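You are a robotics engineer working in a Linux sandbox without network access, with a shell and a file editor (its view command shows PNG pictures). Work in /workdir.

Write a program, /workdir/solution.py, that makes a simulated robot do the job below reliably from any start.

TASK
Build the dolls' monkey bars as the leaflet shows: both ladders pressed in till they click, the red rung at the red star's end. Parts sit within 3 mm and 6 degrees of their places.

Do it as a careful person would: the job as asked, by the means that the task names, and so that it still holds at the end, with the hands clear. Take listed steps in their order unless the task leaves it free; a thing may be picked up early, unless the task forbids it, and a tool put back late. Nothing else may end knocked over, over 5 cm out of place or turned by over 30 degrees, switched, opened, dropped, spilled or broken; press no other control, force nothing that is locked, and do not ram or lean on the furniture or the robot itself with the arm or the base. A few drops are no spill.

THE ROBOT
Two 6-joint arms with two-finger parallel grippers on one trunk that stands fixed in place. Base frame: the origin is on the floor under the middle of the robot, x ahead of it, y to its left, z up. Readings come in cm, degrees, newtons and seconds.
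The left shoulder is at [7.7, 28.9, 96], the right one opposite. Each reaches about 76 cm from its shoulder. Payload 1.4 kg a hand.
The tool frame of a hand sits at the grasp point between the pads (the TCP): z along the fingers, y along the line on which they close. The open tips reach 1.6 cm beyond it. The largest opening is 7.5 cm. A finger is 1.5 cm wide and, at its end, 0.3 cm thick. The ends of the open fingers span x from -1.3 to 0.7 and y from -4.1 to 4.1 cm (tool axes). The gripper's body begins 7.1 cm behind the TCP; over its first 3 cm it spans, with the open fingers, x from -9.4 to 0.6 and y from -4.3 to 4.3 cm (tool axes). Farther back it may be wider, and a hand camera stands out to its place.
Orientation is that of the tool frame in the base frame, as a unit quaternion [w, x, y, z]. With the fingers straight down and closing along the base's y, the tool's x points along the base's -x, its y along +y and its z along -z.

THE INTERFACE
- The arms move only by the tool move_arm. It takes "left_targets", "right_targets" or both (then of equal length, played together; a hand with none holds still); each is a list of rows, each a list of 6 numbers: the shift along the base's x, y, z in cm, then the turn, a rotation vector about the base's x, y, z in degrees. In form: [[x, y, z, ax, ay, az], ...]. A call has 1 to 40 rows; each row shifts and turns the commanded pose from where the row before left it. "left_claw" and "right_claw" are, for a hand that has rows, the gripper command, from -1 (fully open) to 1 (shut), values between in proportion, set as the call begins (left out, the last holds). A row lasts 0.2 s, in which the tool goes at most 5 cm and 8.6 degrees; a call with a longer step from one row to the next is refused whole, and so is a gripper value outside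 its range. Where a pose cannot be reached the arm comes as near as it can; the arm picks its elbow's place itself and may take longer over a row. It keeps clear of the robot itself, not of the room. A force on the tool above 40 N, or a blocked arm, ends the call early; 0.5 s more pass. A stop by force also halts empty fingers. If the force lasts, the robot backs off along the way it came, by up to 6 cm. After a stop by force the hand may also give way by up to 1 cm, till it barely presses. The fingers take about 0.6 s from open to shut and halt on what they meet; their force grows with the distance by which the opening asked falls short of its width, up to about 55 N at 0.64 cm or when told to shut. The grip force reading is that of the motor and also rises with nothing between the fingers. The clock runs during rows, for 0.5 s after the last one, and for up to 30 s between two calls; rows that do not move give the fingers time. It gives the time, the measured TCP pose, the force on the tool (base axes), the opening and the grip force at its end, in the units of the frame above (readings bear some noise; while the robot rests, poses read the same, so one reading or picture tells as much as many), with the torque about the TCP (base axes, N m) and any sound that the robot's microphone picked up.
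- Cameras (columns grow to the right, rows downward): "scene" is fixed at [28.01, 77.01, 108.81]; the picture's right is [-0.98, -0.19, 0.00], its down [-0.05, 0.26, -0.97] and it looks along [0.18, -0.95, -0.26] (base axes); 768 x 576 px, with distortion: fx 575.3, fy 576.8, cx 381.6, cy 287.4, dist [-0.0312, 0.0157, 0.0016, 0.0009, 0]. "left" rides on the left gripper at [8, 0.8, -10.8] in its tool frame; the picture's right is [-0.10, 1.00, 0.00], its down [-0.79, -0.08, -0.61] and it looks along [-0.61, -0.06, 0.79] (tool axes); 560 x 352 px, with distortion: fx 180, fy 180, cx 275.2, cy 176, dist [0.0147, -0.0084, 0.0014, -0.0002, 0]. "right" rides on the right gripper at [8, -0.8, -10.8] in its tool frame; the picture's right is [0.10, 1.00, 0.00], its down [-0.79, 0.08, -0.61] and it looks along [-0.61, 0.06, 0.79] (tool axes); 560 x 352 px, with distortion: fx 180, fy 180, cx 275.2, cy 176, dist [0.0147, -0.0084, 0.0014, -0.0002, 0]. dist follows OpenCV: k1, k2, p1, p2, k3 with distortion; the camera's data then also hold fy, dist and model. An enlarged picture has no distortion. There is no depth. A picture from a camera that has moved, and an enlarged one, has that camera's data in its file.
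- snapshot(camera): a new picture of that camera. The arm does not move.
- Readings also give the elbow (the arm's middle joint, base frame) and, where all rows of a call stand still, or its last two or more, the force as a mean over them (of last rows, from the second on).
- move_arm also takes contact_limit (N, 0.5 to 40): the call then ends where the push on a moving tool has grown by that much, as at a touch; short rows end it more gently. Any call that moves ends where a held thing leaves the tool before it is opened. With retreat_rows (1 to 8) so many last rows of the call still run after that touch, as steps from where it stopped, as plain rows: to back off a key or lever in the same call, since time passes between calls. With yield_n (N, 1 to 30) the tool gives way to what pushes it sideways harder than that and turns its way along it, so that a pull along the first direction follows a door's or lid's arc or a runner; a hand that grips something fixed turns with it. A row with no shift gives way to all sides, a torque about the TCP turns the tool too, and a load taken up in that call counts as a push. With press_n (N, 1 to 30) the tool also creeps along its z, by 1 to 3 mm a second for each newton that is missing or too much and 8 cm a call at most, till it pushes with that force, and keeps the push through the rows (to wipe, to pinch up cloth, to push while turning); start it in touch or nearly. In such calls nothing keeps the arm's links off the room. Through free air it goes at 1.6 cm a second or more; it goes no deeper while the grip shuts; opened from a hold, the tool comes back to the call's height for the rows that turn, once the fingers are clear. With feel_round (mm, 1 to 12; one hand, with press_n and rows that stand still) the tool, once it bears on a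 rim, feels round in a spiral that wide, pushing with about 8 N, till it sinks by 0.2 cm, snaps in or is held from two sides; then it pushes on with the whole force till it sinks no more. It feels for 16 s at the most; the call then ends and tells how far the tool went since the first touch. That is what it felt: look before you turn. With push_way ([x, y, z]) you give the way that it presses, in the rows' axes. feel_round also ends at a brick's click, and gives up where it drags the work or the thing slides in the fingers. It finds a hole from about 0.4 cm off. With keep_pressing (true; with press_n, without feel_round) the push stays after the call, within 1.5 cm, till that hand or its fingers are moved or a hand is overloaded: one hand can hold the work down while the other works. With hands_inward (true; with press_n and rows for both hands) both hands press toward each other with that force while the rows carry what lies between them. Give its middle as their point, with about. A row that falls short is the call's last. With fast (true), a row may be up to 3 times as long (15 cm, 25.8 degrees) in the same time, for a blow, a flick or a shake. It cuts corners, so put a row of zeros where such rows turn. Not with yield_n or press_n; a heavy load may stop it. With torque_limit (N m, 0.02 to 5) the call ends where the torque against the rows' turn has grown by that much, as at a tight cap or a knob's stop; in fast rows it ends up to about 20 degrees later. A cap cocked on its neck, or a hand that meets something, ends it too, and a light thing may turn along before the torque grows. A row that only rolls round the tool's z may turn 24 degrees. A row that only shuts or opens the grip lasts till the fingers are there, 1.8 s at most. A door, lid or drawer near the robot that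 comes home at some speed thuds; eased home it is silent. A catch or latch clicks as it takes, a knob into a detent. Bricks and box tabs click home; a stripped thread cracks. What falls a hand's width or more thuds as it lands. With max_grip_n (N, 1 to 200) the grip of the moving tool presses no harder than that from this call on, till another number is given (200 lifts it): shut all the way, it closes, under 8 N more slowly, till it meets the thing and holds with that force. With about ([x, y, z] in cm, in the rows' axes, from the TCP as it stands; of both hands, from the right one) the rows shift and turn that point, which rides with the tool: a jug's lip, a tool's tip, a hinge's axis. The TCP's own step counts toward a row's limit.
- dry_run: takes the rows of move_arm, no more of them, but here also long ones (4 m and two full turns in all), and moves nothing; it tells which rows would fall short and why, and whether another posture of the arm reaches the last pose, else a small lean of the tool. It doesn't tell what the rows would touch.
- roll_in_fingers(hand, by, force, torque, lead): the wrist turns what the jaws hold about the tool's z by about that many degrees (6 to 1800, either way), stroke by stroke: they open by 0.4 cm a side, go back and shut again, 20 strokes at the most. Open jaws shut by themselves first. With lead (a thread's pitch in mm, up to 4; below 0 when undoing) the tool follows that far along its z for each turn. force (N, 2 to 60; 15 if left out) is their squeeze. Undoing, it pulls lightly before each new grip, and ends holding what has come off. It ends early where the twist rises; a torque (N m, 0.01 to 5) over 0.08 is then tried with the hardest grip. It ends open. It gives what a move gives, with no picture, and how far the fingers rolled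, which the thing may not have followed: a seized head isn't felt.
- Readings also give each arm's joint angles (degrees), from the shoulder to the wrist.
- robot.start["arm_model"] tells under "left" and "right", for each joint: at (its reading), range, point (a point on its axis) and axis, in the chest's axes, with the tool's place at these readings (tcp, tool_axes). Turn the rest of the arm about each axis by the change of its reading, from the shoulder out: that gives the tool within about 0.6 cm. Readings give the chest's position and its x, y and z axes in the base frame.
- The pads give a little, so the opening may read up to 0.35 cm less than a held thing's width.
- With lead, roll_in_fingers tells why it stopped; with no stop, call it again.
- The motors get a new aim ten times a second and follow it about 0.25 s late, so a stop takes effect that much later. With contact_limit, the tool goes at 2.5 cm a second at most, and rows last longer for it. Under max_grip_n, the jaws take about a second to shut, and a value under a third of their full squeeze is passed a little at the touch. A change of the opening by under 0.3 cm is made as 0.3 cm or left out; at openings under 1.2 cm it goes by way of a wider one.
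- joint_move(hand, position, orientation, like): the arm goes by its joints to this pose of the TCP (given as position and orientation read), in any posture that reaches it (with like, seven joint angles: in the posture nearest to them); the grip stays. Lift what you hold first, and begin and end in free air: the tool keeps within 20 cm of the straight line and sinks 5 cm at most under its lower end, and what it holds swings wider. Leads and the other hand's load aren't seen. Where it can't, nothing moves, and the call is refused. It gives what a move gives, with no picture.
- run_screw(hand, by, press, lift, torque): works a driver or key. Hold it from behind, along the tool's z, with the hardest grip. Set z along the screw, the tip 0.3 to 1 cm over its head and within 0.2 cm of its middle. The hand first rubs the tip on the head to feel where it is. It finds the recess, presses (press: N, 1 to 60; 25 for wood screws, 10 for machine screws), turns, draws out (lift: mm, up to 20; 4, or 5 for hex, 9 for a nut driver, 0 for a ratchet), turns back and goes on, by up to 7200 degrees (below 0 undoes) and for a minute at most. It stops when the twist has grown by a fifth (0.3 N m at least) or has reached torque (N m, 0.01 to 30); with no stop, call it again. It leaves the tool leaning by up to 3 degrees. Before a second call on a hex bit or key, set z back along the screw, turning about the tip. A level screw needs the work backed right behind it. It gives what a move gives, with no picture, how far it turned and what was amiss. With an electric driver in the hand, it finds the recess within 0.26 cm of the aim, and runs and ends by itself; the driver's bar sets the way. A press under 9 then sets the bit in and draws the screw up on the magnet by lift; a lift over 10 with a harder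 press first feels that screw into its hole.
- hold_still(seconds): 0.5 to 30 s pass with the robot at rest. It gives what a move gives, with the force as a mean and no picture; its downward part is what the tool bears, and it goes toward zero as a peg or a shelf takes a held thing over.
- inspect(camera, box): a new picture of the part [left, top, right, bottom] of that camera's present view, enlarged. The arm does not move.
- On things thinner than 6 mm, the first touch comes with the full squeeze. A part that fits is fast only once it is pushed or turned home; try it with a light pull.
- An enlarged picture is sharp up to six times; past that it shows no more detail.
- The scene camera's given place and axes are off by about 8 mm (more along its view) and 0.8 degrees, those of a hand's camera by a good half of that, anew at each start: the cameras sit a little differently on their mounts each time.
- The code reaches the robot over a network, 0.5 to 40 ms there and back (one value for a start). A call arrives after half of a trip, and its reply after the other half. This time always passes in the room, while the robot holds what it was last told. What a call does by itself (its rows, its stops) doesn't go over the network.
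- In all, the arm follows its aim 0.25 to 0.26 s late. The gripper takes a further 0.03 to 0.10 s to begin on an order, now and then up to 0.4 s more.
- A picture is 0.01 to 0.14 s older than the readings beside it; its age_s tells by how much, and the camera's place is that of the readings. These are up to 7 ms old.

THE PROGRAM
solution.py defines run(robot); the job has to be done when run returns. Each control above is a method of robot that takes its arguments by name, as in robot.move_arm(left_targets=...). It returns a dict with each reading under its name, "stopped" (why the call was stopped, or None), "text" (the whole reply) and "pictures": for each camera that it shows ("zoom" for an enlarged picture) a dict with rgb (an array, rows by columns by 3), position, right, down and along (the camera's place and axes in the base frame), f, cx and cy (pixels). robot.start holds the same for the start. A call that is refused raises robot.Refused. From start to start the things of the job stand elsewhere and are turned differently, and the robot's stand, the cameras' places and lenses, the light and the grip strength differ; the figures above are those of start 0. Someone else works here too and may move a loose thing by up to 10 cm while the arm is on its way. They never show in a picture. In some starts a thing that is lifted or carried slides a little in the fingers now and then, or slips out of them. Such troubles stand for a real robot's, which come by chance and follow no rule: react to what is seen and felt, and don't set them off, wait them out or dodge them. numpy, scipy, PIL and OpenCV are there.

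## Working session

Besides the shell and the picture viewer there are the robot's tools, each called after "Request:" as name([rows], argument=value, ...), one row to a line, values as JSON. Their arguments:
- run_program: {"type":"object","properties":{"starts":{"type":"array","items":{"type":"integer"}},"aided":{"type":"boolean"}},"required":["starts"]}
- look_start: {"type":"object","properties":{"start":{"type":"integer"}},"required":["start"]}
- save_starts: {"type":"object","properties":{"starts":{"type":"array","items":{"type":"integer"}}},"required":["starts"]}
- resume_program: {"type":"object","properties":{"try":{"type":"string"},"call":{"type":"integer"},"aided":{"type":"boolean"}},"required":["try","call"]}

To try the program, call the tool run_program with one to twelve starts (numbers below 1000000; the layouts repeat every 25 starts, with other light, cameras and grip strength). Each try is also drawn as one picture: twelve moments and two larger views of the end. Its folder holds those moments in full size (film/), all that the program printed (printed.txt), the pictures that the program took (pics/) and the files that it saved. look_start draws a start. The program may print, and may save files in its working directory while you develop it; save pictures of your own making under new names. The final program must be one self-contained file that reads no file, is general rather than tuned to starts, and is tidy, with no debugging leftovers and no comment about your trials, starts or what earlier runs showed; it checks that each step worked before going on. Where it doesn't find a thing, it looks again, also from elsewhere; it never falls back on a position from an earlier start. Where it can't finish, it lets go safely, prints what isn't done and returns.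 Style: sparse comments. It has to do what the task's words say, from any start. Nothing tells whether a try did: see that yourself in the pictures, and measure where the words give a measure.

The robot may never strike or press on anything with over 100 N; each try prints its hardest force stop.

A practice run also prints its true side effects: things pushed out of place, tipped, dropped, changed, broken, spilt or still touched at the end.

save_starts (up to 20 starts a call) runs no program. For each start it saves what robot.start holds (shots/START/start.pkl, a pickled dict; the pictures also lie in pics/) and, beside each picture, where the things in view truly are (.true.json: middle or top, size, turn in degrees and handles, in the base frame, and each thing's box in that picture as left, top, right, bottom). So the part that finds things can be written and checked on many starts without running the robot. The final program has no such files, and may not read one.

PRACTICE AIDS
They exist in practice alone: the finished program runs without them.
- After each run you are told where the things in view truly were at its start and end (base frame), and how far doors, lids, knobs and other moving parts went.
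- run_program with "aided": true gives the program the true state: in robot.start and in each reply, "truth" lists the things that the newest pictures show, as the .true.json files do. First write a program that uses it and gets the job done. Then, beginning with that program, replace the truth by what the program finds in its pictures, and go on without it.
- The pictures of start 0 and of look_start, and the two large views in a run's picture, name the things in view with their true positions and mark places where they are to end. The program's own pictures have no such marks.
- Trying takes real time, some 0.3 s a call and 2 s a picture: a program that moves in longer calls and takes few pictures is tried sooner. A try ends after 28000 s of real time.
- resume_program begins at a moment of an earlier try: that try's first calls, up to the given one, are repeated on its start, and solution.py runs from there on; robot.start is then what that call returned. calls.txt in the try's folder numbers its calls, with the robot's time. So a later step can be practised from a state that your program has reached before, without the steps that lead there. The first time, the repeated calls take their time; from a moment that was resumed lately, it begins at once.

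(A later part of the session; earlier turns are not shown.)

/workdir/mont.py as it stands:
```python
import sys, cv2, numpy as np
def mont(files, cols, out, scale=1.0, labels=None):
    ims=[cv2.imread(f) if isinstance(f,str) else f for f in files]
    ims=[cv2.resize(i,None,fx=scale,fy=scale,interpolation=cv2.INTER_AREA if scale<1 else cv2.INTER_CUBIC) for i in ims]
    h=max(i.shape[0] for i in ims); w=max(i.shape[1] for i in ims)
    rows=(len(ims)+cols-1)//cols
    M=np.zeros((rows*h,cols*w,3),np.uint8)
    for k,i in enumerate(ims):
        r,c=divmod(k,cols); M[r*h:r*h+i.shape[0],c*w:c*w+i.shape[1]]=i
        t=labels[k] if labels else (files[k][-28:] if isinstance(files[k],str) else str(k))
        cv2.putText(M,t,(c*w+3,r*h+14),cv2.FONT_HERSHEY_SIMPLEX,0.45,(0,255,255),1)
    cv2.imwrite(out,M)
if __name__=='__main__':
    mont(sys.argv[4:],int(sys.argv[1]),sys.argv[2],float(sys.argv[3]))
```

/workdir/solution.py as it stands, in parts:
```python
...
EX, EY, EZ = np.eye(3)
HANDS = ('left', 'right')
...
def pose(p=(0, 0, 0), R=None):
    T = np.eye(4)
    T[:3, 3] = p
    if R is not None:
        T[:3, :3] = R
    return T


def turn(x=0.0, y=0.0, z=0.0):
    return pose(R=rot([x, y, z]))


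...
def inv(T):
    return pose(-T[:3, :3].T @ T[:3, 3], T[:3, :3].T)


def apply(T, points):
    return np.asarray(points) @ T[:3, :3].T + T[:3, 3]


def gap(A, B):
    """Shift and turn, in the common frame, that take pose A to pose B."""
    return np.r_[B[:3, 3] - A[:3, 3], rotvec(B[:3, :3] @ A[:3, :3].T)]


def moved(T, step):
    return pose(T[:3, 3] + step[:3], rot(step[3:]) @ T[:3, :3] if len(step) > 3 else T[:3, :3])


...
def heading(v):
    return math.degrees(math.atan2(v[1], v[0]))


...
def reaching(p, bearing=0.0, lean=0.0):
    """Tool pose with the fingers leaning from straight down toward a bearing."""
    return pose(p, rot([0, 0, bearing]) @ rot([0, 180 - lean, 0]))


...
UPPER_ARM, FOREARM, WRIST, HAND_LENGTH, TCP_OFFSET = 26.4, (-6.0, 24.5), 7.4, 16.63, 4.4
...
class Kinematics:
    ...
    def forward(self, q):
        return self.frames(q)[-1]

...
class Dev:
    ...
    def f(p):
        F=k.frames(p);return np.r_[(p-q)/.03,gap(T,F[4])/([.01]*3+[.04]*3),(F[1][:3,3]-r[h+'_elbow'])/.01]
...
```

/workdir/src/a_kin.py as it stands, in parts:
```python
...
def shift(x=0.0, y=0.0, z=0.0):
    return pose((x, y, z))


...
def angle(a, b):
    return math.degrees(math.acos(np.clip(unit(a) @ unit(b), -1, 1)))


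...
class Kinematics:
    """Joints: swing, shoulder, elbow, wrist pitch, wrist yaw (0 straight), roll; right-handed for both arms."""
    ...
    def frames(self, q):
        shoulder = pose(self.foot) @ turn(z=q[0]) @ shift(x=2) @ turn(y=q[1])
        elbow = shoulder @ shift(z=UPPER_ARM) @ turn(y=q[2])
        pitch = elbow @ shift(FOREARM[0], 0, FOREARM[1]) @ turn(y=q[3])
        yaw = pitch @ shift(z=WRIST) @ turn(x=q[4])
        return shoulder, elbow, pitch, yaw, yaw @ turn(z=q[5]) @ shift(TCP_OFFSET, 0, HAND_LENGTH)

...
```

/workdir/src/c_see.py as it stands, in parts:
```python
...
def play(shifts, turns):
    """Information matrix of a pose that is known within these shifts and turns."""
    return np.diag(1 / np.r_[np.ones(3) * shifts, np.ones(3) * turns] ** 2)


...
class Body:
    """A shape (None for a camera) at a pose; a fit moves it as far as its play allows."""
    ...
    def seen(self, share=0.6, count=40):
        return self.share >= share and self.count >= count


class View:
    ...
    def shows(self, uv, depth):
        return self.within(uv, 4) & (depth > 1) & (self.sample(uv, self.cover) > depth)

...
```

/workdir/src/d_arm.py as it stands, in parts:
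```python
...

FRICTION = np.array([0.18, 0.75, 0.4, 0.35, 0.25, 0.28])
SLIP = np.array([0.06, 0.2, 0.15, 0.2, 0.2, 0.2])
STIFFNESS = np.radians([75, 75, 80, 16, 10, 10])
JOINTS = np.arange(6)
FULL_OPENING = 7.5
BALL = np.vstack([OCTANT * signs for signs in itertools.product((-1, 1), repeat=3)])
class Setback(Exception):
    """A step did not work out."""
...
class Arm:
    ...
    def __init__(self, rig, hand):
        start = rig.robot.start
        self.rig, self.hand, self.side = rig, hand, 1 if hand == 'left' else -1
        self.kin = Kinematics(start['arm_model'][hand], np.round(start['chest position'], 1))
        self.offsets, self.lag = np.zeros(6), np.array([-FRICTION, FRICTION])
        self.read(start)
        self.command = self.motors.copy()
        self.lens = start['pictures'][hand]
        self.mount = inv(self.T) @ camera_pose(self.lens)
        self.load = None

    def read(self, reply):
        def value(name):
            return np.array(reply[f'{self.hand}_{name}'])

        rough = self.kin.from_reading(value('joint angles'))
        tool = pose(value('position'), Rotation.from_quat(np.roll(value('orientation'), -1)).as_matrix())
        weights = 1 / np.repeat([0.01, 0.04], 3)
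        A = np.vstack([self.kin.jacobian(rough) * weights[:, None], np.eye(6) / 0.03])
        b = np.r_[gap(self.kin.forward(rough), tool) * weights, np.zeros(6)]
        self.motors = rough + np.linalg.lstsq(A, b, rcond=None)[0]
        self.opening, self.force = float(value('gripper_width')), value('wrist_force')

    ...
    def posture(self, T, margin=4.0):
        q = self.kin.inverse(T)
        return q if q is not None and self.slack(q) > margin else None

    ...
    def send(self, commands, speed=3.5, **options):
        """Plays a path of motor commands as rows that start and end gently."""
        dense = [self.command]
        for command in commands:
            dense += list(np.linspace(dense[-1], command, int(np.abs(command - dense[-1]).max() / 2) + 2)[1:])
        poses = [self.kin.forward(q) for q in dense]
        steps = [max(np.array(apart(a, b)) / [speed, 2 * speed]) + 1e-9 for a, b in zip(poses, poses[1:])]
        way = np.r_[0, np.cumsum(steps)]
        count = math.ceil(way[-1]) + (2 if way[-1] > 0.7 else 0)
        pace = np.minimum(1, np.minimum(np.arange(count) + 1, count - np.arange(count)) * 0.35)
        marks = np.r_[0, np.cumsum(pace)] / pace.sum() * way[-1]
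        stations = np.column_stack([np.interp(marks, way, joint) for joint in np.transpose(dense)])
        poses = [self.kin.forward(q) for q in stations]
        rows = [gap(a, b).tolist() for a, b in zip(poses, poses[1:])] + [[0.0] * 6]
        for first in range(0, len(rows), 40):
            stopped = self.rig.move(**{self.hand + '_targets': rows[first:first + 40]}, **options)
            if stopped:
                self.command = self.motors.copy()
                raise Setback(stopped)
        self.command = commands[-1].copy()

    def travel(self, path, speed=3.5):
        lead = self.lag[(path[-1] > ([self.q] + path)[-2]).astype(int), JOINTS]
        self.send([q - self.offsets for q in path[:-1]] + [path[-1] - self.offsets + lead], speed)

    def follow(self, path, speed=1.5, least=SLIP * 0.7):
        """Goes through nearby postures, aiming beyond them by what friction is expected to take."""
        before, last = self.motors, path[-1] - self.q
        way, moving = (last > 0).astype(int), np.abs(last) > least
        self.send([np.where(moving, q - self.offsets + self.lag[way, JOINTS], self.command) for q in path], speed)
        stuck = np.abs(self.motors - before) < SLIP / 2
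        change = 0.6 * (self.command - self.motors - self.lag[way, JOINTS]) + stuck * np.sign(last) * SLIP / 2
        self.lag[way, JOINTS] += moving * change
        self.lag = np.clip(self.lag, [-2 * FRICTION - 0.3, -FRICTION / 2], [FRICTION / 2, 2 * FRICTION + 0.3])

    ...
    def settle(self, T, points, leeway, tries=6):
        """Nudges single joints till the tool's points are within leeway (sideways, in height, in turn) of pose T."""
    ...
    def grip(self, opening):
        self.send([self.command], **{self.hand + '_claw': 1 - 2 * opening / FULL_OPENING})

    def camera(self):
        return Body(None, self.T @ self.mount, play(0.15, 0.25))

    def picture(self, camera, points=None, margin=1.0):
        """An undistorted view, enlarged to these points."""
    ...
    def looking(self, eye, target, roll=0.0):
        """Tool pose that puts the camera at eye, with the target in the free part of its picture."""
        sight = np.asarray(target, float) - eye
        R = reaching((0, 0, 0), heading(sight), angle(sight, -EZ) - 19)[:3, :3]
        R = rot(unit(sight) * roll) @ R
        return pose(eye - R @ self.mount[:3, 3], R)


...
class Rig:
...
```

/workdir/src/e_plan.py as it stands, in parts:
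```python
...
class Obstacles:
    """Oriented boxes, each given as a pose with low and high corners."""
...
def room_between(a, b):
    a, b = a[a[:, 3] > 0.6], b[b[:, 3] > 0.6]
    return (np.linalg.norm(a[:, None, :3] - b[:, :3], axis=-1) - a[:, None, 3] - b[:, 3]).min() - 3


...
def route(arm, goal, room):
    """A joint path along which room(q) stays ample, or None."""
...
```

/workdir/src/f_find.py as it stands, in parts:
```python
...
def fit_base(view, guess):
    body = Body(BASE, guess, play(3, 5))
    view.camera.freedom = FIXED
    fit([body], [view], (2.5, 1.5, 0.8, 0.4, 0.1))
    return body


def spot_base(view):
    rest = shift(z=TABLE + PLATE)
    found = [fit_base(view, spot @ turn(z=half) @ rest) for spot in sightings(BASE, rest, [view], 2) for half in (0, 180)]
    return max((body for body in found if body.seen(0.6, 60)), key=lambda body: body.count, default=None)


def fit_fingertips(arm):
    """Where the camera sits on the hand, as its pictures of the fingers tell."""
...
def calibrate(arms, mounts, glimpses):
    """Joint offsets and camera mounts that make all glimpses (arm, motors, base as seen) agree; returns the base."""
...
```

```bash
cd /workdir && cat > src/g_world.py <<'EOF'


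# ---------------------------------------------------------------- the table and what is on it

PARKED = (27, 36, 101)
SURVEY = (((27, 22, 100), -10, 0), ((36, 19, 100), -20, 25), ((39, 29, 100), 15, 25))
BASE_VIEWS = (((-16, 20, 31), 20), ((-25, 2, 27), -15), ((-13, 6, 33), 0), ((-24, 27, 26), -20))


class World:
    def __init__(self, rig):
        self.rig, self.base, self.parts = rig, None, []

    def furniture(self):
        """The table, the robot's stand, and the leaflet, the other kit and the window around the base."""
        boxes = [((-50, -150, 0), (150, 150, TABLE)), ((-30, -45, 0), (17.5, 45, 87))]
        if self.base is None or not self.parts:
            boxes += [((40, -150, 0), (150, 150, 91.5)), ((66, -150, 0), (150, 150, 104))]
        boxes = [(np.eye(4), box) for box in boxes]
        if self.base is not None:
            around = [((15, -32, -1), (60, 16, 28)), ((24, -90, -1), (60, 90, 90)), ((-13, 46, -1), (60, 90, 11)),
                      ((-90, -90, -1), (60, -54, 9)), ((-90, -90, -1), (60, -63, 90))]
            boxes += [(self.base.T, box) for box in around]
        return boxes

    def obstacles(self):
        return Obstacles(self.furniture())

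    def move(self, arm, q):
        obstacles, other = self.obstacles(), self.rig.other(arm).balls()

        def room(q):
            balls = arm.balls(q)
            return min(obstacles.room(balls[5:]), room_between(balls, other))

        path = route(arm, q, room)
        if path is None:
            raise Setback('no free way for the arm')
        arm.travel(path)

    def park(self, arm):
        self.move(arm, arm.posture(reaching(np.multiply(PARKED, (1, arm.side, 1)), 0, 10)))

    def glimpse(self, arm, T, shots, glimpses):
        """Takes a wide picture from this pose, and a close one of the base where it shows."""
        q = arm.posture(T)
        if q is None:
            return
        self.move(arm, q)
        wide = arm.picture(arm.camera())
        shots.append((arm, arm.motors, wide))
        base = self.base and fit_base(wide, self.base.T)
        if not base or not base.seen(0.6, 60):
            base = spot_base(wide)
        if base:
            base = fit_base(arm.picture(wide.camera, apply(base.T, BASE.corners)), base.T)
        if base and base.seen(0.7, 200):
            glimpses.append((arm, arm.motors, inv(wide.camera.T) @ base.T))
            self.base = self.base or Body(BASE, pose((*base.T[:2, 3], TABLE + PLATE)) @ turn(z=heading(base.T[:3, 0])))

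    def survey(self):
        """Finds the base, calibrates both arms against it, and returns wide views of the table."""
        arms, shots, glimpses, mounts = self.rig.arms, [], [], {}
        for arm in sorted(arms, key=lambda arm: abs(arm.T[1, 3])):
            self.park(arm)
        for arm in arms:
            for bearing in (0, -25, 20):
                self.move(arm, arm.posture(reaching((45, 28 * arm.side, 105), bearing * arm.side, 72)))
                mounts[arm] = fit_fingertips(arm)
                if mounts[arm] is not None:
                    break
            arm.grip(0.3)
            for (x, y, z), bearing, lean in SURVEY:
                self.glimpse(arm, reaching((x, y * arm.side, z), bearing * arm.side, lean), shots, glimpses)
            for (x, y, z), roll in BASE_VIEWS if self.base else ():
                middle = self.base.T[:3, 3]
                self.glimpse(arm, arm.looking(middle + (x, y * arm.side, z), middle, roll * arm.side), shots, glimpses)
            self.park(arm)
        if any(sum(owner is arm for owner, _, _ in glimpses) < 3 for arm in arms):
            raise Setback('the base was not found')
        self.base = Body(BASE, calibrate(arms, mounts, glimpses))
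        for arm, motors, view in shots:
            view.camera = Body(None, arm.kin.forward(motors + arm.offsets) @ arm.mount, play(0.15, 0.25))
        self.debug = (shots, glimpses, mounts)
        return [view for _, _, view in shots]
EOF
cat > exp/s1.py <<'EOF'
import pickle,time
np.set_printoptions(precision=2,suppress=True,linewidth=170)
def run(robot):
    t=time.time();rig=Rig(robot);W=World(rig);given={a:a.mount for a in rig.arms}
    views=W.survey();shots,gl,mounts=W.debug
    print('base',W.base.T[:3,3],heading(W.base.T[:3,0]),'time',round(time.time()-t))
    for a in rig.arms:
        R=np.array([gap(W.base.T,a.kin.forward(m+a.offsets)@a.mount@s) for o,m,s in gl if o is a])
        print(a.hand,len(R),'off',a.offsets,'mount',gap(given[a],a.mount),'fing',None if mounts[a] is None else gap(given[a],mounts[a]),'rms',np.sqrt((R**2).mean(0)))
    pickle.dump(dict(base=W.base.T,views=[dict(pic=dict(rgb=(v.rgb*255).round().astype('u1'),f=v.f,cx=v.centre[0],cy=v.centre[1]),T=v.camera.T,cover=v.cover.astype('f2')) for v in views],arms={a.hand:(a.offsets,a.mount) for a in rig.arms}),open('survey.pkl','wb'))
    # settle test
    rng=np.random.default_rng(0);a=rig.arms[1];W.parts=[1];n=[0];mv=rig.move
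    def cnt(**k): n[0]+=1;return mv(**k)
    rig.move=cnt;P=reaching((57,-3,93),0,50);W.move(a,a.posture(P));out=[]
    for i in range(8):
        T=moved(P,np.r_[rng.normal(size=3)*.2,rng.normal(size=3)*.3]);n[0]=0
        e=a.settle(T,np.array([[0,-10.,0],[0,10,0]]),(.07,.25,1.),8);out.append((n[0],round(float(e),1)))
    print(out,a.lag)
EOF
cat src/[a-g]_*.py exp/s1.py > solution.py
```

```text
(no output)
```

Request:
run_program(starts=[0,1])

```text
start 0: the program ran to its end; ended at 105 s after 90 calls; force stops 0; side effects: none; picture: runs/012_start0/film.png
truly, at the start (base frame, cm): notched rail middle [35.9, 15.1, 74.9], turned -27.0 degrees; notched rail middle [29.8, -11.3, 74.9], turned -125.0 degrees; red rung middle [54.9, -34.9, 75.6], turned -100.0 degrees; orange rung middle [57.1, -22.0, 75.6], turned -100.0 degrees; yellow rung middle [54.1, -39.4, 75.6], turned -100.0 degrees; green rung middle [56.3, -26.3, 75.6], turned -100.0 degrees; blue rung middle [55.6, -30.7, 75.6], turned -100.0 degrees; end ladder middle [65.6, 28.4, 82.6], turned -120.0 degrees; end ladder middle [62.2, 22.5, 82.6], turned -120.0 degrees; ladder holder middle [63.9, 25.4, 74.9], turned -120.0 degrees; rung holder middle [55.6, -30.6, 75.0], turned -100.0 degrees
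truly, at the end (base frame, cm): notched rail middle [35.9, 15.1, 74.9], turned -27.0 degrees; notched rail middle [29.8, -11.3, 74.9], turned -125.0 degrees; red rung middle [54.9, -34.9, 75.6], turned -100.0 degrees; orange rung middle [57.1, -22.0, 75.6], turned -100.0 degrees; yellow rung middle [54.1, -39.4, 75.6], turned -100.0 degrees; green rung middle [56.3, -26.3, 75.6], turned -100.0 degrees; blue rung middle [55.6, -30.7, 75.6], turned -100.0 degrees; end ladder middle [65.6, 28.4, 82.6], turned -120.0 degrees; end ladder middle [62.2, 22.5, 82.6], turned -120.0 degrees; monkey bars leaflet middle [77.9, -10.6, 87.3], turned -104.0 degrees; rung holder middle [55.6, -30.6, 75.0], turned -100.0 degrees; ladder holder middle [63.9, 25.4, 74.9], turned -120.0 degrees; tower roof middle [50.3, 53.5, 76.9], turned -93.0 degrees; tower post middle [62.0, 50.0, 79.2], turned -90.0 degrees
base [57.02 -0.47 74.73] -0.4605029493620628 time 41
left 5 off [-0.71 -0.07  1.19 -2.42 -0.51  2.73] mount [-0.91  0.37  0.97 -0.16 -0.17  0.55] fing [-0.96  0.39  0.94 -0.13  0.09  0.65] rms [0.1  0.27 0.16 0.34 0.19 0.2 ]
right 5 off [ 0.15  0.43  0.14 -0.41  1.   -4.24] mount [ 0.48 -0.21 -0.2   0.24 -0.13 -0.32] fing [ 0.4  -0.25 -0.25  0.11  0.23 -0.4 ] rms [0.1  0.16 0.08 0.15 0.1  0.17]
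[(3, 0.9), (2, 0.8), (7, 0.7), (3, 0.6), (7, 0.8), (8, 0.6), (1, 0.9), (8, 0.9)] [[-0.19 -0.89 -0.95  0.01 -0.18 -0.12]
 [ 0.07  0.97 -0.2   0.39  0.24  0.28]]

start 1: the program ran to its end; ended at 96 s after 81 calls; force stops 0; side effects: none; picture: runs/012_start1/film.png
truly, at the start (base frame, cm): notched rail middle [51.3, 16.6, 74.9], turned 74.0 degrees; notched rail middle [38.2, -6.9, 74.9], turned 15.0 degrees; red rung middle [49.0, -31.7, 75.6], turned -77.0 degrees; orange rung middle [46.1, -18.9, 75.6], turned -77.0 degrees; yellow rung middle [50.0, -36.1, 75.6], turned -77.0 degrees; green rung middle [47.0, -23.2, 75.6], turned -77.0 degrees; blue rung middle [48.0, -27.5, 75.6], turned -77.0 degrees; end ladder middle [67.1, 29.2, 82.6], turned -114.0 degrees; end ladder middle [64.4, 23.0, 82.6], turned -114.0 degrees; rung holder middle [48.0, -27.4, 75.0], turned -77.0 degrees
truly, at the end (base frame, cm): notched rail middle [51.3, 16.6, 74.9], turned 74.0 degrees; notched rail middle [38.2, -6.9, 74.9], turned 15.0 degrees; red rung middle [49.0, -31.7, 75.6], turned -77.0 degrees; orange rung middle [46.1, -18.9, 75.6], turned -77.0 degrees; yellow rung middle [50.0, -36.1, 75.6], turned -77.0 degrees; green rung middle [47.0, -23.2, 75.6], turned -77.0 degrees; blue rung middle [48.0, -27.5, 75.6], turned -77.0 degrees; end ladder middle [67.1, 29.2, 82.6], turned -114.0 degrees; end ladder middle [64.4, 23.0, 82.6], turned -114.0 degrees; monkey bars leaflet middle [73.6, -5.5, 87.3], turned -92.0 degrees; rung holder middle [48.0, -27.4, 75.0], turned -77.0 degrees; ladder holder middle [65.7, 26.1, 74.9], turned -114.0 degrees; tower roof middle [50.3, 53.5, 76.9], turned -93.0 degrees; tower post middle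 [62.0, 50.0, 79.2], turned -90.0 degrees
base [56.62  0.77 74.73] 0.6483895872989165 time 44
left 5 off [-0.42  0.2   1.22  0.04 -3.75  1.63] mount [ 0.26 -0.11 -0.84  0.17  0.02  0.3 ] fing [ 0.21 -0.08 -0.87  0.29  0.25  0.32] rms [0.11 0.33 0.16 0.4  0.17 0.19]
right 5 off [ 1.26  0.03  0.84 -1.45  1.3  -0.47] mount [-0.56  0.12  0.58 -0.15 -0.23 -0.19] fing [-0.61  0.12  0.54 -0.15  0.02 -0.18] rms [0.09 0.23 0.1  0.26 0.15 0.18]
[(7, 0.6), (1, 0.9), (4, 0.6), (1, 0.6), (5, 1.0), (2, 0.5), (2, 0.7), (3, 0.9)] [[-0.35 -0.83 -0.72 -0.48 -0.19 -0.39]
 [ 0.07  0.85 -0.05  0.02  0.39  0.3 ]]
```

```bash
cd /workdir && cat > exp/s2.py <<'EOF'
import pickle,time
np.set_printoptions(precision=2,suppress=True,linewidth=170)
def run(robot):
    rig=Rig(robot);W=World(rig);given={a.hand:a.mount for a in rig.arms}
    views=W.survey();shots,gl,mounts=W.debug;W.parts=[1];f=W.furniture
    W.furniture=lambda:f()+[(np.eye(4),((40,14,0),(90,60,92))),(np.eye(4),((0,-60,0),(90,60,77)))]
    rng=np.random.default_rng(1);rec=[]
    for a in rig.arms:
        n=0
        while n<26:
            m=W.base.T[:3,3];eye=m+[rng.uniform(-30,-8),rng.uniform(-15,25)*a.side,rng.uniform(8,30)]
            T=a.looking(eye,m,rng.uniform(-35,35));q=a.posture(T,8)
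            if q is None or W.obstacles().room(a.balls(q)[5:])<1 or room_between(a.balls(q),rig.other(a).balls())<2: continue
            W.move(a,q);v=a.picture(a.camera(),apply(W.base.T,BASE.corners));b=fit_base(v,W.base.T);n+=1
            rec.append(dict(hand=a.hand,motors=a.motors,cmd=a.command,seen=inv(v.camera.T)@b.T,share=b.share,count=b.count,known=b.known,C=v.camera.T))
        W.park(a)
    pickle.dump((rec,given,{a.hand:mounts[a] for a in rig.arms},[(o.hand,m,s) for o,m,s in gl]),open('glimpses.pkl','wb'))
EOF
cat src/[a-g]_*.py exp/s2.py > solution.py
```

```text
(no output)
```

Request:
run_program(starts=[0,1])

```text
start 0: the program ran to its end; ended at 224 s after 156 calls; force stops 0; side effects: none; picture: runs/013_start0/film.png
truly, at the start (base frame, cm): notched rail middle [35.9, 15.1, 74.9], turned -27.0 degrees; notched rail middle [29.8, -11.3, 74.9], turned -125.0 degrees; red rung middle [54.9, -34.9, 75.6], turned -100.0 degrees; orange rung middle [57.1, -22.0, 75.6], turned -100.0 degrees; yellow rung middle [54.1, -39.4, 75.6], turned -100.0 degrees; green rung middle [56.3, -26.3, 75.6], turned -100.0 degrees; blue rung middle [55.6, -30.7, 75.6], turned -100.0 degrees; end ladder middle [65.6, 28.4, 82.6], turned -120.0 degrees; end ladder middle [62.2, 22.5, 82.6], turned -120.0 degrees; ladder holder middle [63.9, 25.4, 74.9], turned -120.0 degrees; rung holder middle [55.6, -30.6, 75.0], turned -100.0 degrees
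truly, at the end (base frame, cm): notched rail middle [35.9, 15.1, 74.9], turned -27.0 degrees; notched rail middle [29.8, -11.3, 74.9], turned -125.0 degrees; red rung middle [54.9, -34.9, 75.6], turned -100.0 degrees; orange rung middle [57.1, -22.0, 75.6], turned -100.0 degrees; yellow rung middle [54.1, -39.4, 75.6], turned -100.0 degrees; green rung middle [56.3, -26.3, 75.6], turned -100.0 degrees; blue rung middle [55.6, -30.7, 75.6], turned -100.0 degrees; end ladder middle [65.6, 28.4, 82.6], turned -120.0 degrees; end ladder middle [62.2, 22.5, 82.6], turned -120.0 degrees; tower roof middle [50.3, 53.5, 76.9], turned -93.0 degrees; rung holder middle [55.6, -30.6, 75.0], turned -100.0 degrees; tower post middle [62.0, 50.0, 79.2], turned -90.0 degrees

start 1: the program ran to its end; ended at 227 s after 156 calls; force stops 0; side effects: none; picture: runs/013_start1/film.png
truly, at the start (base frame, cm): notched rail middle [51.3, 16.6, 74.9], turned 74.0 degrees; notched rail middle [38.2, -6.9, 74.9], turned 15.0 degrees; red rung middle [49.0, -31.7, 75.6], turned -77.0 degrees; orange rung middle [46.1, -18.9, 75.6], turned -77.0 degrees; yellow rung middle [50.0, -36.1, 75.6], turned -77.0 degrees; green rung middle [47.0, -23.2, 75.6], turned -77.0 degrees; blue rung middle [48.0, -27.5, 75.6], turned -77.0 degrees; end ladder middle [67.1, 29.2, 82.6], turned -114.0 degrees; end ladder middle [64.4, 23.0, 82.6], turned -114.0 degrees; rung holder middle [48.0, -27.4, 75.0], turned -77.0 degrees
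truly, at the end (base frame, cm): notched rail middle [51.3, 16.6, 74.9], turned 74.0 degrees; notched rail middle [38.2, -6.9, 74.9], turned 15.0 degrees; red rung middle [49.0, -31.7, 75.6], turned -77.0 degrees; orange rung middle [46.1, -18.9, 75.6], turned -77.0 degrees; yellow rung middle [50.0, -36.1, 75.6], turned -77.0 degrees; green rung middle [47.0, -23.2, 75.6], turned -77.0 degrees; blue rung middle [48.0, -27.5, 75.6], turned -77.0 degrees; end ladder middle [67.1, 29.2, 82.6], turned -114.0 degrees; end ladder middle [64.4, 23.0, 82.6], turned -114.0 degrees; rung holder middle [48.0, -27.4, 75.0], turned -77.0 degrees; tower roof middle [50.3, 53.5, 76.9], turned -93.0 degrees; tower post middle [62.0, 50.0, 79.2], turned -90.0 degrees
```

```bash
cd /workdir && cat > lib.py <<'EOF'
import glob,pickle,time,sys
for f in sorted(glob.glob('/workdir/src/[a-z]_*.py')): exec(compile(open(f).read(),f,'exec'))
from mont import mont
np.set_printoptions(precision=2,suppress=True,linewidth=190)
EOF
cat > cal4.py <<'EOF'
exec(open('lib.py').read())
d=pickle.load(open('shots/0/start.pkl','rb'));K={h:Kinematics(d['arm_model'][h],np.array([0,0,96.])) for h in HANDS}
def grav(k,q):
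    F=k.frames(q);axes=[EZ,F[0][:3,1],F[1][:3,1],F[2][:3,1],F[3][:3,0],F[3][:3,2]];pl=[k.foot]+[F[i][:3,3] for i in(0,1,2,3,3)]
    ms=[(apply(F[0],[0,0,13]),1.2,1),(apply(F[1],[-5,0,13]),1.0,2),(apply(F[2],[-4,0,5]),.4,3),(apply(F[3],[0,0,2]),.35,4),(apply(F[4],[-3.5,0,-10]),.6,5)]
    return np.array([sum(m*9.8*np.cross(p-pl[j],-EZ)@axes[j]/100 for p,m,top in ms if top>=j) for j in range(6)])
for s in (0,1):
    rec,given,mounts,gl=pickle.load(open(f'runs/013_start{s}/glimpses.pkl','rb'))
    rec=[r for r in rec if r['share']>.7];print(len(rec))
    for r in rec: r['g']=grav(K[r['hand']],r['motors'])
    tips=np.array([[0,-2,.5],[0,2,.5]])
    for name in ('const','flex','flex+lash','flex+lash+scale','flex+lash+scale+geo'):
        def res(x,show=False):
            B=shift(x[0],x[1],74.73)@turn(z=x[2]);out=[];G=[]
            for k,h in enumerate(HANDS):
                y=x[3:].reshape(2,-1,6)[k];M=moved(given[h],y[1])
                for r in rec:
                    if r['hand']!=h: continue
                    q=r['motors']+y[0]
                    if 'flex' in name: q=q+y[2]*r['g']
                    if 'lash' in name: q=q+y[3]*np.where(np.abs(r['g'])>.05,np.sign(r['g']),-np.tanh((r['cmd']-r['motors'])/.1))
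                    if 'scale' in name: q=q+y[4]*r['motors']/50
                    T=K[h].forward(q)
                    if 'geo' in name: T=pose(K[h].foot)@moved(np.eye(4),y[5])@pose(-K[h].foot)@T
                    g=gap(B,T@M@r['seen']);out+=list(g*[10,10,10,5,5,5]);G.append(g)
                out+=list(y[0]/4)+list(y[1]/.6)+list(y[2:].ravel()/1.5)+list((apply(M@inv(mounts[h]),tips)-tips).ravel()/.03)
            if show: print('   rms',np.sqrt((np.array(G)**2).mean(0)))
            return np.array(out)
        x=least_squares(res,np.r_[56.5,0,0,np.zeros(72)]).x
        print(name,x[:3],round(np.sum(res(x)**2)));res(x,True)
        if name in('flex','flex+lash+scale+geo'): print(x[3:].reshape(2,6,6).transpose(1,0,2).reshape(6,12)[:3 if name=='flex' else 6])
print(np.array([r['g'] for r in rec]).std(0))
EOF
python3 cal4.py
```

```text
52
const [57.   -0.34 -0.28] 239
   rms [0.1  0.11 0.06 0.13 0.15 0.15]
flex [57.13 -0.42 -0.34] 216
   rms [0.09 0.09 0.07 0.13 0.16 0.14]
[[-0.6   0.86  0.7  -1.84 -0.58  2.41  0.09  1.22 -0.62 -0.2   0.91 -4.  ]
 [-0.95  0.35  1.01 -0.43 -0.39  1.07  0.4  -0.25 -0.2   0.32 -0.15 -0.78]
 [ 0.   -0.03 -0.05 -0.18 -1.19  0.73 -0.   -0.01  0.01 -0.05 -0.56  0.73]]
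flex+lash [57.21 -0.39 -0.37] 142
   rms [0.07 0.05 0.06 0.11 0.14 0.14]
flex+lash+scale [57.31 -0.39 -0.37] 124
   rms [0.06 0.05 0.05 0.11 0.14 0.14]
flex+lash+scale+geo [57.08 -0.23 -0.21] 42
   rms [0.03 0.04 0.03 0.06 0.07 0.05]
[[-0.25  0.38  0.88 -1.44 -0.18  3.02  0.16  0.3  -0.78  0.01  0.95 -4.5 ]
 [-0.96  0.33  0.97 -0.2  -0.25  0.36  0.41 -0.23 -0.2   0.14 -0.26 -0.27]
 [ 0.   -0.01  0.03  0.53  0.41  0.04 -0.    0.07  0.02  0.44  0.55  0.1 ]
 [ 0.11  0.05  0.12 -0.2   0.03  0.03  0.16  0.04 -0.11  0.    0.06  0.01]
 [-0.16  0.14 -0.21 -0.08 -0.23 -0.   -0.19 -0.13  0.11  0.13 -0.23 -0.02]
 [-0.01 -0.37 -0.62  0.1  -1.18 -0.04  0.01  0.37 -0.41  0.03 -0.44  0.02]]
52
const [56.55  0.63  0.71] 487
   rms [0.12 0.17 0.1  0.19 0.21 0.23]
flex [56.75  0.52  0.53] 392
   rms [0.1  0.14 0.1  0.19 0.2  0.21]
[[-0.45  2.09 -0.64  1.5  -3.76  1.38  0.85  0.45  0.81 -1.47  1.14 -0.37]
 [ 0.3  -0.11 -0.8  -0.09 -0.19  0.79 -0.57  0.11  0.61  0.05 -0.3  -0.73]
 [ 0.   -0.06 -0.01 -0.62 -2.03  0.98  0.   -0.   -0.04 -0.01 -1.39 -0.37]]
flex+lash [56.78  0.53  0.47] 290
   rms [0.09 0.1  0.09 0.16 0.18 0.2 ]
flex+lash+scale [56.87  0.58  0.5 ] 247
   rms [0.08 0.09 0.08 0.15 0.17 0.21]
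flex+lash+scale+geo [56.61  0.64  0.53] 114
   rms [0.05 0.09 0.05 0.08 0.1  0.1 ]
[[-0.33  1.99  0.45  0.87 -3.21  1.99  0.87  0.14  0.53 -1.26  1.02 -0.8 ]
 [ 0.29 -0.16 -0.84  0.16 -0.1  -0.06 -0.55  0.15  0.6  -0.14 -0.36  0.04]
 [ 0.   -0.22  0.02  0.75  0.67  0.03 -0.    0.1  -0.02  0.52  0.55 -0.03]
 [ 0.13  0.28  0.06  0.12  0.05 -0.    0.18  0.02  0.08 -0.18  0.09  0.03]
 [-0.25  0.91 -0.36  0.11  0.08 -0.02 -0.18 -0.26  0.13  0.16 -0.23  0.01]
 [ 0.07 -0.36 -0.67  0.4  -1.1  -0.05 -0.07  0.36 -0.34  0.09 -1.25  0.12]]
[0.   1.93 0.26 0.21 0.12 0.01]
```

```bash
cd /workdir && cat > cal5.py <<'EOF'
exec(open('cal4.py').read().split('for s in (0,1)')[0])
for s in (0,1):
    rec,given,mounts,gl=pickle.load(open(f'runs/013_start{s}/glimpses.pkl','rb'))
    for r in rec: r['g']=grav(K[r['hand']],r['motors'])
    tips=np.array([[0,-2,.5],[0,2,.5]])
    for name in ('size','size lash1','size lash1 z','size lash1 flex','size lash1 lash','size lash1 flex lash','size lash1 geo','size lash1 flex lash geo'):
        W=name.split()
        def res(x,show=False):
            B=shift(x[0],x[1],74.73+x[4]*('z' in W))@turn(z=x[2]);out=[x[4]];G=[]
            for k,h in enumerate(HANDS):
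                y=x[5:].reshape(2,-1,6)[k];M=moved(given[h],y[1])
                for r in rec:
                    if r['hand']!=h: continue
                    q=r['motors']+y[0];way=-np.tanh((r['cmd']-r['motors'])/.1)
                    if 'flex' in W: q=q+y[2]*r['g']
                    if 'lash1' in W: q=q+y[3]*way*[1,0,0,0,0,0]
                    if 'lash' in W: q=q+y[3]*np.where(np.abs(r['g'])>.02,np.sign(r['g']),way)*[0,1,1,1,1,1]
                    T=K[h].forward(q)
                    if 'geo' in W: T=pose(K[h].foot)@moved(np.eye(4),y[4])@pose(-K[h].foot)@T
                    S=r['seen'].copy();S[:3,3]*=1+x[3]/100
                    g=gap(B,T@M@S);out+=list(g*[20,20,20,10,10,10]);G.append(g)
                out+=list(y[0]/4)+list(y[1]/.6)+list(y[2:].ravel()/1.)+list((apply(M@inv(mounts[h]),tips)-tips).ravel()/.03)
            if show: print('   rms',np.sqrt((np.array(G)**2).mean(0)))
            return np.array(out)
        x=least_squares(res,np.r_[56.5,0,0,0,0,np.zeros(60)]).x
        print(name,x[:5],round(np.sum(res(x)**2)),end='');res(x,True)
        if name in('size lash1 flex lash','size lash1 flex lash geo'): print(x[5:].reshape(2,5,6).transpose(1,0,2).reshape(5,12))
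print(np.array(d['arm_model']['left']['point']),d['arm_model']['left']['tcp'])
EOF
python3 cal5.py
```

```text
size [57.15 -0.34 -0.27  0.5   0.  ] 769   rms [0.09 0.09 0.07 0.12 0.13 0.14]
size lash1 [57.17 -0.27 -0.3   0.29 -0.  ] 533   rms [0.07 0.05 0.07 0.11 0.13 0.13]
size lash1 z [57.15 -0.27 -0.29  0.16  0.28] 479   rms [0.06 0.06 0.06 0.12 0.12 0.13]
size lash1 flex [57.25 -0.37 -0.34  0.33 -0.  ] 483   rms [0.07 0.05 0.06 0.1  0.13 0.13]
size lash1 lash [57.18 -0.3  -0.27  0.3   0.  ] 511   rms [0.07 0.05 0.07 0.12 0.12 0.12]
size lash1 flex lash [57.26 -0.36 -0.32  0.32  0.  ] 477   rms [0.07 0.05 0.06 0.1  0.13 0.12]
[[-0.46  0.66  0.49 -1.75 -0.57  2.18  0.1   1.22 -1.   -0.06  1.02 -3.8 ]
 [-0.92  0.39  1.04 -0.41 -0.36  1.42  0.41 -0.29 -0.18  0.29 -0.22 -0.98]
 [ 0.   -0.02 -0.05  0.08 -0.78  0.75 -0.   -0.01  0.02  0.18  0.35 -0.17]
 [ 0.09  0.04  0.03 -0.11  0.03  0.01  0.17  0.08 -0.06 -0.    0.04  0.02]
 [-0.    0.    0.   -0.   -0.   -0.    0.    0.    0.    0.    0.    0.  ]]
size lash1 geo [57.17 -0.33 -0.29  0.02  0.  ] 212   rms [0.04 0.04 0.03 0.07 0.09 0.08]
size lash1 flex lash geo [57.09 -0.31 -0.27  0.15  0.  ] 140   rms [0.03 0.04 0.03 0.06 0.07 0.06]
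[[-0.22 -0.11  0.5  -1.41 -0.19  2.99 -0.02  0.23 -0.53  0.13  0.88 -4.43]
 [-0.96  0.33  0.97 -0.21 -0.23  0.4   0.39 -0.24 -0.22  0.16 -0.18 -0.32]
 [ 0.    0.05  0.03  0.37  0.47  0.26 -0.    0.04  0.04  0.33  0.86  0.54]
 [ 0.11 -0.01  0.03 -0.09  0.05  0.03  0.16  0.01 -0.03  0.01  0.08  0.01]
 [-0.01 -0.36 -0.62  0.16 -1.04 -0.01  0.01  0.36 -0.47 -0.05 -0.43 -0.  ]]
size [56.79  0.65  0.66  0.82  0.  ] 1551   rms [0.12 0.13 0.11 0.16 0.19 0.21]
size lash1 [56.78  0.67  0.61  0.5   0.  ] 1123   rms [0.1  0.1  0.1  0.15 0.17 0.19]
size lash1 z [56.76  0.69  0.63  0.39  0.23] 1086   rms [0.09 0.1  0.1  0.16 0.17 0.19]
size lash1 flex [56.86  0.51  0.43  0.41  0.  ] 1052   rms [0.09 0.09 0.1  0.14 0.18 0.2 ]
size lash1 lash [56.78  0.67  0.62  0.5  -0.  ] 1121   rms [0.09 0.1  0.1  0.15 0.17 0.19]
size lash1 flex lash [56.87  0.53  0.47  0.39  0.  ] 1030   rms [0.09 0.09 0.1  0.14 0.18 0.19]
[[-0.42  1.77 -0.68  1.38 -3.78  1.32  0.87  0.34  0.59 -1.3   1.29 -0.06]
 [ 0.3  -0.09 -0.75 -0.06 -0.19  0.95 -0.54  0.08  0.6   0.04 -0.31 -1.01]
 [ 0.   -0.05 -0.02 -0.32 -0.97  0.89 -0.    0.01 -0.05  0.19 -0.92 -1.75]
 [ 0.15  0.11 -0.04  0.09  0.03 -0.    0.17  0.02  0.04 -0.08  0.12  0.03]
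 [-0.    0.   -0.   -0.    0.   -0.    0.    0.    0.    0.    0.    0.  ]]
size lash1 geo [56.74  0.59  0.5   0.26  0.  ] 549   rms [0.06 0.09 0.07 0.08 0.13 0.11]
size lash1 flex lash geo [56.66  0.6   0.51  0.33  0.  ] 448   rms [0.05 0.08 0.06 0.07 0.12 0.09]
[[-0.25  0.78 -0.35  1.86 -3.22  2.01  0.79  0.2   0.86 -1.27  0.93 -0.58]
 [ 0.24 -0.17 -0.84  0.13 -0.04 -0.1  -0.56  0.14  0.57 -0.09 -0.22 -0.13]
 [-0.    0.03  0.01  0.02  0.46  0.26  0.    0.05  0.01  0.43  0.43  0.23]
 [ 0.14  0.05 -0.02  0.12  0.04  0.01  0.15  0.01  0.05 -0.08  0.17  0.02]
 [ 0.03 -0.31 -0.78  0.27 -1.3  -0.02 -0.03  0.31 -0.37 -0.01 -1.3   0.05]]
[[ 6.   30.   -4.09]
 [ 7.65 28.87  0.  ]
 [ 7.65 28.87  0.  ]
 [15.5  23.52 24.63]
 [36.34  9.31 24.35]
 [39.63  7.07 16.96]
 [36.37  9.28 13.42]] [31.97, 9.22, 0.32]
```

```bash
cd /workdir && cat > cal6.py <<'EOF'
exec(open('cal4.py').read().split('for s in (0,1)')[0])
def fk(k,q,e):
    sh=pose(k.foot+[e[0],e[1],e[2]])@turn(x=e[3],y=e[4])@turn(z=q[0])@shift(2+e[5],e[6],0)@turn(x=e[7])@turn(y=q[1])
    el=sh@shift(z=UPPER_ARM+e[8])@turn(x=e[9],z=e[10])@turn(y=q[2])
    pi=el@shift(FOREARM[0],0,FOREARM[1]+e[11])@turn(x=e[12])@turn(y=q[3])
    ya=pi@shift(e[13],0,WRIST+e[14])@turn(z=e[15])@turn(x=q[4])
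    return ya@turn(y=e[16])@turn(z=q[5])@shift(TCP_OFFSET,0,HAND_LENGTH)
names='fx fy fz frx fry sx sy srx ua erx erz fa prx wx wz wrz hry'.split()
for s in (0,1):
    rec,given,mounts,gl=pickle.load(open(f'runs/013_start{s}/glimpses.pkl','rb'))
    tips=np.array([[0,-2,.5],[0,2,.5]])
    for name in ('','tilt','tilt fy','fy','fy fry fz','sy','sx','srx','ua fa','wx wz','wrz','hry','erx erz prx',' '.join(names)):
        W=name.split();idx=[i for i,n in enumerate(names) if n in W];n=18+len(idx)
        def res(x,show=False):
            B=shift(x[0],x[1],74.73)@turn(z=x[2])@(moved(np.eye(4),np.r_[0,0,x[3:6],0]) if 'tilt' in W else np.eye(4));out=list(x[3:6]);G=[]
            for k,h in enumerate(HANDS):
                y=x[6:].reshape(2,-1)[k];M=moved(given[h],y[6:12]);e=np.zeros(17);e[idx]=y[18:]
                for r in rec:
                    if r['hand']!=h: continue
                    q=r['motors']+y[:6]-y[12:18]*np.tanh((r['cmd']-r['motors'])/.1)*[1,0,0,0,0,0]
                    g=gap(B,fk(K[h],q,e)@M@r['seen']);out+=list(g*[20,20,20,10,10,10]);G.append(g)
                out+=list(y[:6]/4)+list(y[6:12]/.6)+list(y[12:]/.6)+list((apply(M@inv(mounts[h]),tips)-tips).ravel()/.03)
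            if show: print('   rms',np.sqrt((np.array(G)**2).mean(0)),x[3:6] if 'tilt' in W else '',x[6:].reshape(2,-1)[:,18:].ravel())
            return np.array(out)
        x=least_squares(res,np.r_[56.5,0,0,0,0,0,np.zeros(2*n)],method='lm').x
        print(name[:14],round(np.sum(res(x)**2)),end='');res(x,True)
EOF
python3 cal6.py
```

```text
 552   rms [0.07 0.06 0.06 0.12 0.13 0.13]  []
tilt 377   rms [0.05 0.05 0.04 0.11 0.14 0.1 ] [-0.14 -0.11  0.57] []
tilt fy 303   rms [0.04 0.05 0.04 0.11 0.1  0.1 ] [ 0.05 -0.08  0.4 ] [-0.34  0.34]
fy 446   rms [0.06 0.05 0.06 0.11 0.11 0.13]  [-0.38  0.38]
fy fry fz 251   rms [0.04 0.04 0.04 0.09 0.09 0.09]  [-0.32 -0.49 -0.9   0.32 -0.32 -0.01]
sy 509   rms [0.07 0.05 0.06 0.1  0.12 0.13]  [-0.33  0.05]
sx 538   rms [0.07 0.05 0.06 0.12 0.13 0.13]  [-0.06  0.26]
srx 483   rms [0.05 0.05 0.07 0.11 0.14 0.1 ]  [ 0.58 -0.19]
ua fa 511   rms [0.07 0.06 0.05 0.11 0.12 0.13]  [-0.09  0.11  0.01  0.13]
wx wz 487   rms [0.06 0.05 0.06 0.12 0.12 0.13]  [ 0.24  0.07 -0.04  0.23]
wrz 538   rms [0.07 0.05 0.06 0.11 0.13 0.13]  [-0.24 -0.03]
hry 540   rms [0.07 0.06 0.06 0.11 0.14 0.13]  [-0.27  0.02]
erx erz prx 482   rms [0.07 0.05 0.07 0.11 0.12 0.11]  [-0.25  0.08 -0.31 -0.    0.12  0.06]
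fx fy fz frx f 176   rms [0.03 0.04 0.03 0.07 0.08 0.06]  [-0.01 -0.42 -0.46  0.32 -0.46 -0.3   0.1   0.33  0.03  0.09 -0.    0.03  0.08 -0.04  0.02 -0.39 -0.13  0.01  0.42 -0.17 -0.33  0.19 -0.39  0.08 -0.22  0.08 -0.16  0.05  0.15 -0.18 -0.09
  0.21  0.09 -0.1 ]
 1181   rms [0.09 0.11 0.1  0.16 0.18 0.2 ]  []
tilt 726   rms [0.06 0.09 0.07 0.12 0.16 0.13] [-0.55  0.1   1.14] []
tilt fy 664   rms [0.06 0.09 0.07 0.12 0.13 0.14] [-0.4   0.12  1.  ] [-0.31  0.31]
fy 1041   rms [0.08 0.1  0.09 0.14 0.17 0.19]  [-0.44  0.44]
fy fry fz 610   rms [0.06 0.09 0.07 0.11 0.13 0.12]  [-0.3  -0.8  -1.28  0.3  -0.21 -0.78]
sy 1117   rms [0.1  0.1  0.1  0.14 0.17 0.19]  [-0.37  0.14]
sx 1179   rms [0.09 0.1  0.1  0.16 0.18 0.2 ]  [-0.11  0.04]
srx 954   rms [0.06 0.1  0.11 0.15 0.17 0.13]  [ 1.02 -0.38]
ua fa 1102   rms [0.09 0.1  0.09 0.16 0.17 0.2 ]  [-0.22  0.04  0.08  0.08]
wx wz 1069   rms [0.08 0.11 0.09 0.16 0.16 0.2 ]  [ 0.28  0.25 -0.07  0.09]
wrz 1178   rms [0.09 0.1  0.1  0.15 0.17 0.2 ]  [-0.08  0.06]
hry 1164   rms [0.09 0.11 0.1  0.16 0.18 0.19]  [-0.31 -0.02]
erx erz prx 1012   rms [0.1  0.09 0.1  0.14 0.16 0.16]  [-0.35 -0.28 -0.42  0.08 -0.02  0.15]
fx fy fz frx f 451   rms [0.06 0.07 0.06 0.1  0.12 0.09]  [ 0.03 -0.4  -1.    0.48 -0.58 -0.15  0.04  0.42 -0.09  0.03 -0.39 -0.2   0.03 -0.04 -0.28 -0.28 -0.24 -0.03  0.4  -0.1  -0.26 -0.66 -0.36  0.12 -0.33  0.09 -0.24  0.16  0.15 -0.24 -0.06
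  0.14  0.14 -0.07]
```

```bash
cd /workdir && python3 - <<'EOF'
s=open('src/d_arm.py').read()
s=s.replace("FRICTION = np.array([0.18,","FRICTION = np.array([0.32,")
s=s.replace("JOINTS = np.arange(6)\n","BACKLASH = np.array([0.13, 0, 0, 0, 0.04, 0])\nJOINTS = np.arange(6)\n")
s=s.replace('''        self.read(start)
        self.command = self.motors.copy()
''','''        self.motors = self.command = None
        self.read(start)
''')
s=s.replace('''        self.motors = rough + np.linalg.lstsq(A, b, rcond=None)[0]
''','''        self.encoders = rough + np.linalg.lstsq(A, b, rcond=None)[0]
        if self.motors is None:
            self.motors = self.command = self.encoders
        pulled = np.where(np.abs(self.command - self.encoders) > 0.1, np.sign(self.command - self.encoders), 0)
        self.motors = np.clip(self.motors - 1e3 * pulled, self.encoders - BACKLASH, self.encoders + BACKLASH)
''')
s=s.replace('''        for first in range(0, len(rows), 40):
''','''        self.command = commands[-1]
        for first in range(0, len(rows), 40):
''')
s=s.replace('''                self.command = self.motors.copy()
                raise Setback(stopped)
        self.command = commands[-1].copy()
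''','''                self.command = self.encoders
                raise Setback(stopped)
''')
s=s.replace("+ stuck * np.sign(last) * SLIP / 2","+ stuck * np.sign(last) * (SLIP + BACKLASH) / 2")
open('src/d_arm.py','w').write(s)
EOF
cat >> lib.py <<'EOF'
class FakeRobot:
    def __init__(s,n=0): s.start=pickle.load(open(f'/workdir/shots/{n}/start.pkl','rb'))
EOF
cat > t.py <<'EOF'
exec(open('lib.py').read())
rig=Rig(FakeRobot());a=rig.arms[0]
for B in ([57,0,74.7],[61.5,0,74.7],[57,-10,74.7],[57,10,74.7]):
  for (x,y,z),roll in (((-16, 20, 31), 20), ((-25, 2, 27), -15), ((-13, 6, 33), 0), ((-24, 27, 26), -20),((-19,8,30),0),((-20,10,29),25),((-30,12,24),0)):
    T=a.looking(np.array(B)+(x,y,z),B,roll);q=a.posture(T);print(B,(x,y,z),T[:3,3],round(angle(T[:3,2],-EZ)),q)
EOF
python3 t.py
```

```text
[57, 0, 74.7] (-16, 20, 31) [46.28 10.2  98.18] 23 [-28.99  26.12  72.94  58.52   2.08  39.7 ]
[57, 0, 74.7] (-25, 2, 27) [43.73  1.52 95.16] 25 [-36.38  30.17  73.85  52.42  -8.4  -43.22]
[57, 0, 74.7] (-13, 6, 33) [51.78  1.72 97.62] 4 None
[57, 0, 74.7] (-24, 27, 26) [42.09 18.01 96.56] 37 [ -8.4    9.79 101.08  43.76  27.61  16.74]
[57, 0, 74.7] (-19, 8, 30) [47.55  3.3  96.51] 15 None
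[57, 0, 74.7] (-20, 10, 29) [45.4   3.22 95.7 ] 22 [-39.46  40.75  55.38  65.74 -12.17  11.43]
[57, 0, 74.7] (-30, 12, 24) [38.57  6.7  94.39] 34 [-37.87   8.18 107.82  30.66  -8.99 -13.37]
[61.5, 0, 74.7] (-16, 20, 31) [50.78 10.2  98.18] 23 [-26.25  37.29  55.56  64.84   3.13  42.24]
[61.5, 0, 74.7] (-25, 2, 27) [48.23  1.52 95.16] 25 [-33.13  40.22  57.79  58.03  -7.09 -40.22]
[61.5, 0, 74.7] (-13, 6, 33) [56.28  1.72 97.62] 4 None
[61.5, 0, 74.7] (-24, 27, 26) [46.59 18.01 96.56] 37 [-7.44 19.66 88.52 46.91 28.02 17.72]
[61.5, 0, 74.7] (-19, 8, 30) [52.05  3.3  96.51] 15 None
[61.5, 0, 74.7] (-20, 10, 29) [49.9   3.22 95.7 ] 22 [-36.18  56.86  26.26  78.11 -11.13  14.6 ]
[61.5, 0, 74.7] (-30, 12, 24) [43.07  6.7  94.39] 34 [-33.71  15.86  98.51  31.81  -6.7   -9.87]
[57, -10, 74.7] (-16, 20, 31) [46.28  0.2  98.18] 23 [-39.66  43.15  45.66  68.77  -2.    29.84]
[57, -10, 74.7] (-25, 2, 27) [43.73 -8.48 95.16] 25 [-45.64  52.5   35.82  69.66 -11.99 -51.89]
[57, -10, 74.7] (-13, 6, 33) [51.78 -8.28 97.62] 4 None
[57, -10, 74.7] (-24, 27, 26) [42.09  8.01 96.56] 37 [-23.71  14.45  96.24  37.92  20.29   2.01]
[57, -10, 74.7] (-19, 8, 30) [47.55 -6.7  96.51] 15 None
[57, -10, 74.7] (-20, 10, 29) [45.4  -6.78 95.7 ] 22 None
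[57, -10, 74.7] (-30, 12, 24) [38.57 -3.3  94.39] 34 [-48.87  23.47  87.8   37.36 -14.89 -22.86]
[57, 10, 74.7] (-16, 20, 31) [46.28 20.2  98.18] 23 [-15.6   17.28  85.08  56.21   7.1   52.16]
[57, 10, 74.7] (-25, 2, 27) [43.73 11.52 95.16] 25 [-24.27  18.04  91.3   45.95  -3.43 -32.11]
[57, 10, 74.7] (-13, 6, 33) [51.78 11.72 97.62] 4 None
[57, 10, 74.7] (-24, 27, 26) [42.09 28.01 96.56] 37 [ 8.18 12.06 97.4  54.41 33.54 34.76]
[57, 10, 74.7] (-19, 8, 30) [47.55 13.3  96.51] 15 [-21.89  36.31  59.32  68.87   0.25   0.91]
[57, 10, 74.7] (-20, 10, 29) [45.4  13.22 95.7 ] 22 [-28.58  25.02  80.22  54.74  -8.6   21.88]
[57, 10, 74.7] (-30, 12, 24) [38.57 16.7  94.39] 34 [-22.3   -2.92 119.65  28.88  -0.28  -0.41]
```

```bash
cd /workdir && python3 - <<'EOF'
s=open('src/g_world.py').read()
s=s.replace("BASE_VIEWS = (((-16, 20, 31), 20), ((-25, 2, 27), -15), ((-13, 6, 33), 0), ((-24, 27, 26), -20))","BASE_VIEWS = (((-24, 27, 26), -20), ((-16, 20, 31), 20), ((-23, 11, 29), 25), ((-25, 2, 27), -15), ((-31, 8, 24), 0))")
open('src/g_world.py','w').write(s)
s=open('exp/s1.py').read()
s=s[:s.index('    # settle')].replace("print(a.hand,len(R),'off',a.offsets,'mount',gap(given[a],a.mount),'fing',None if mounts[a] is None else gap(given[a],mounts[a]),'rms',np.sqrt((R**2).mean(0)))","print(a.hand,len(R),mounts[a] is not None,np.sqrt((R**2).mean(0)))")
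open('exp/s1.py','w').write(s)
EOF
cat src/[a-g]_*.py exp/s1.py > solution.py
```

```text
(no output)
```

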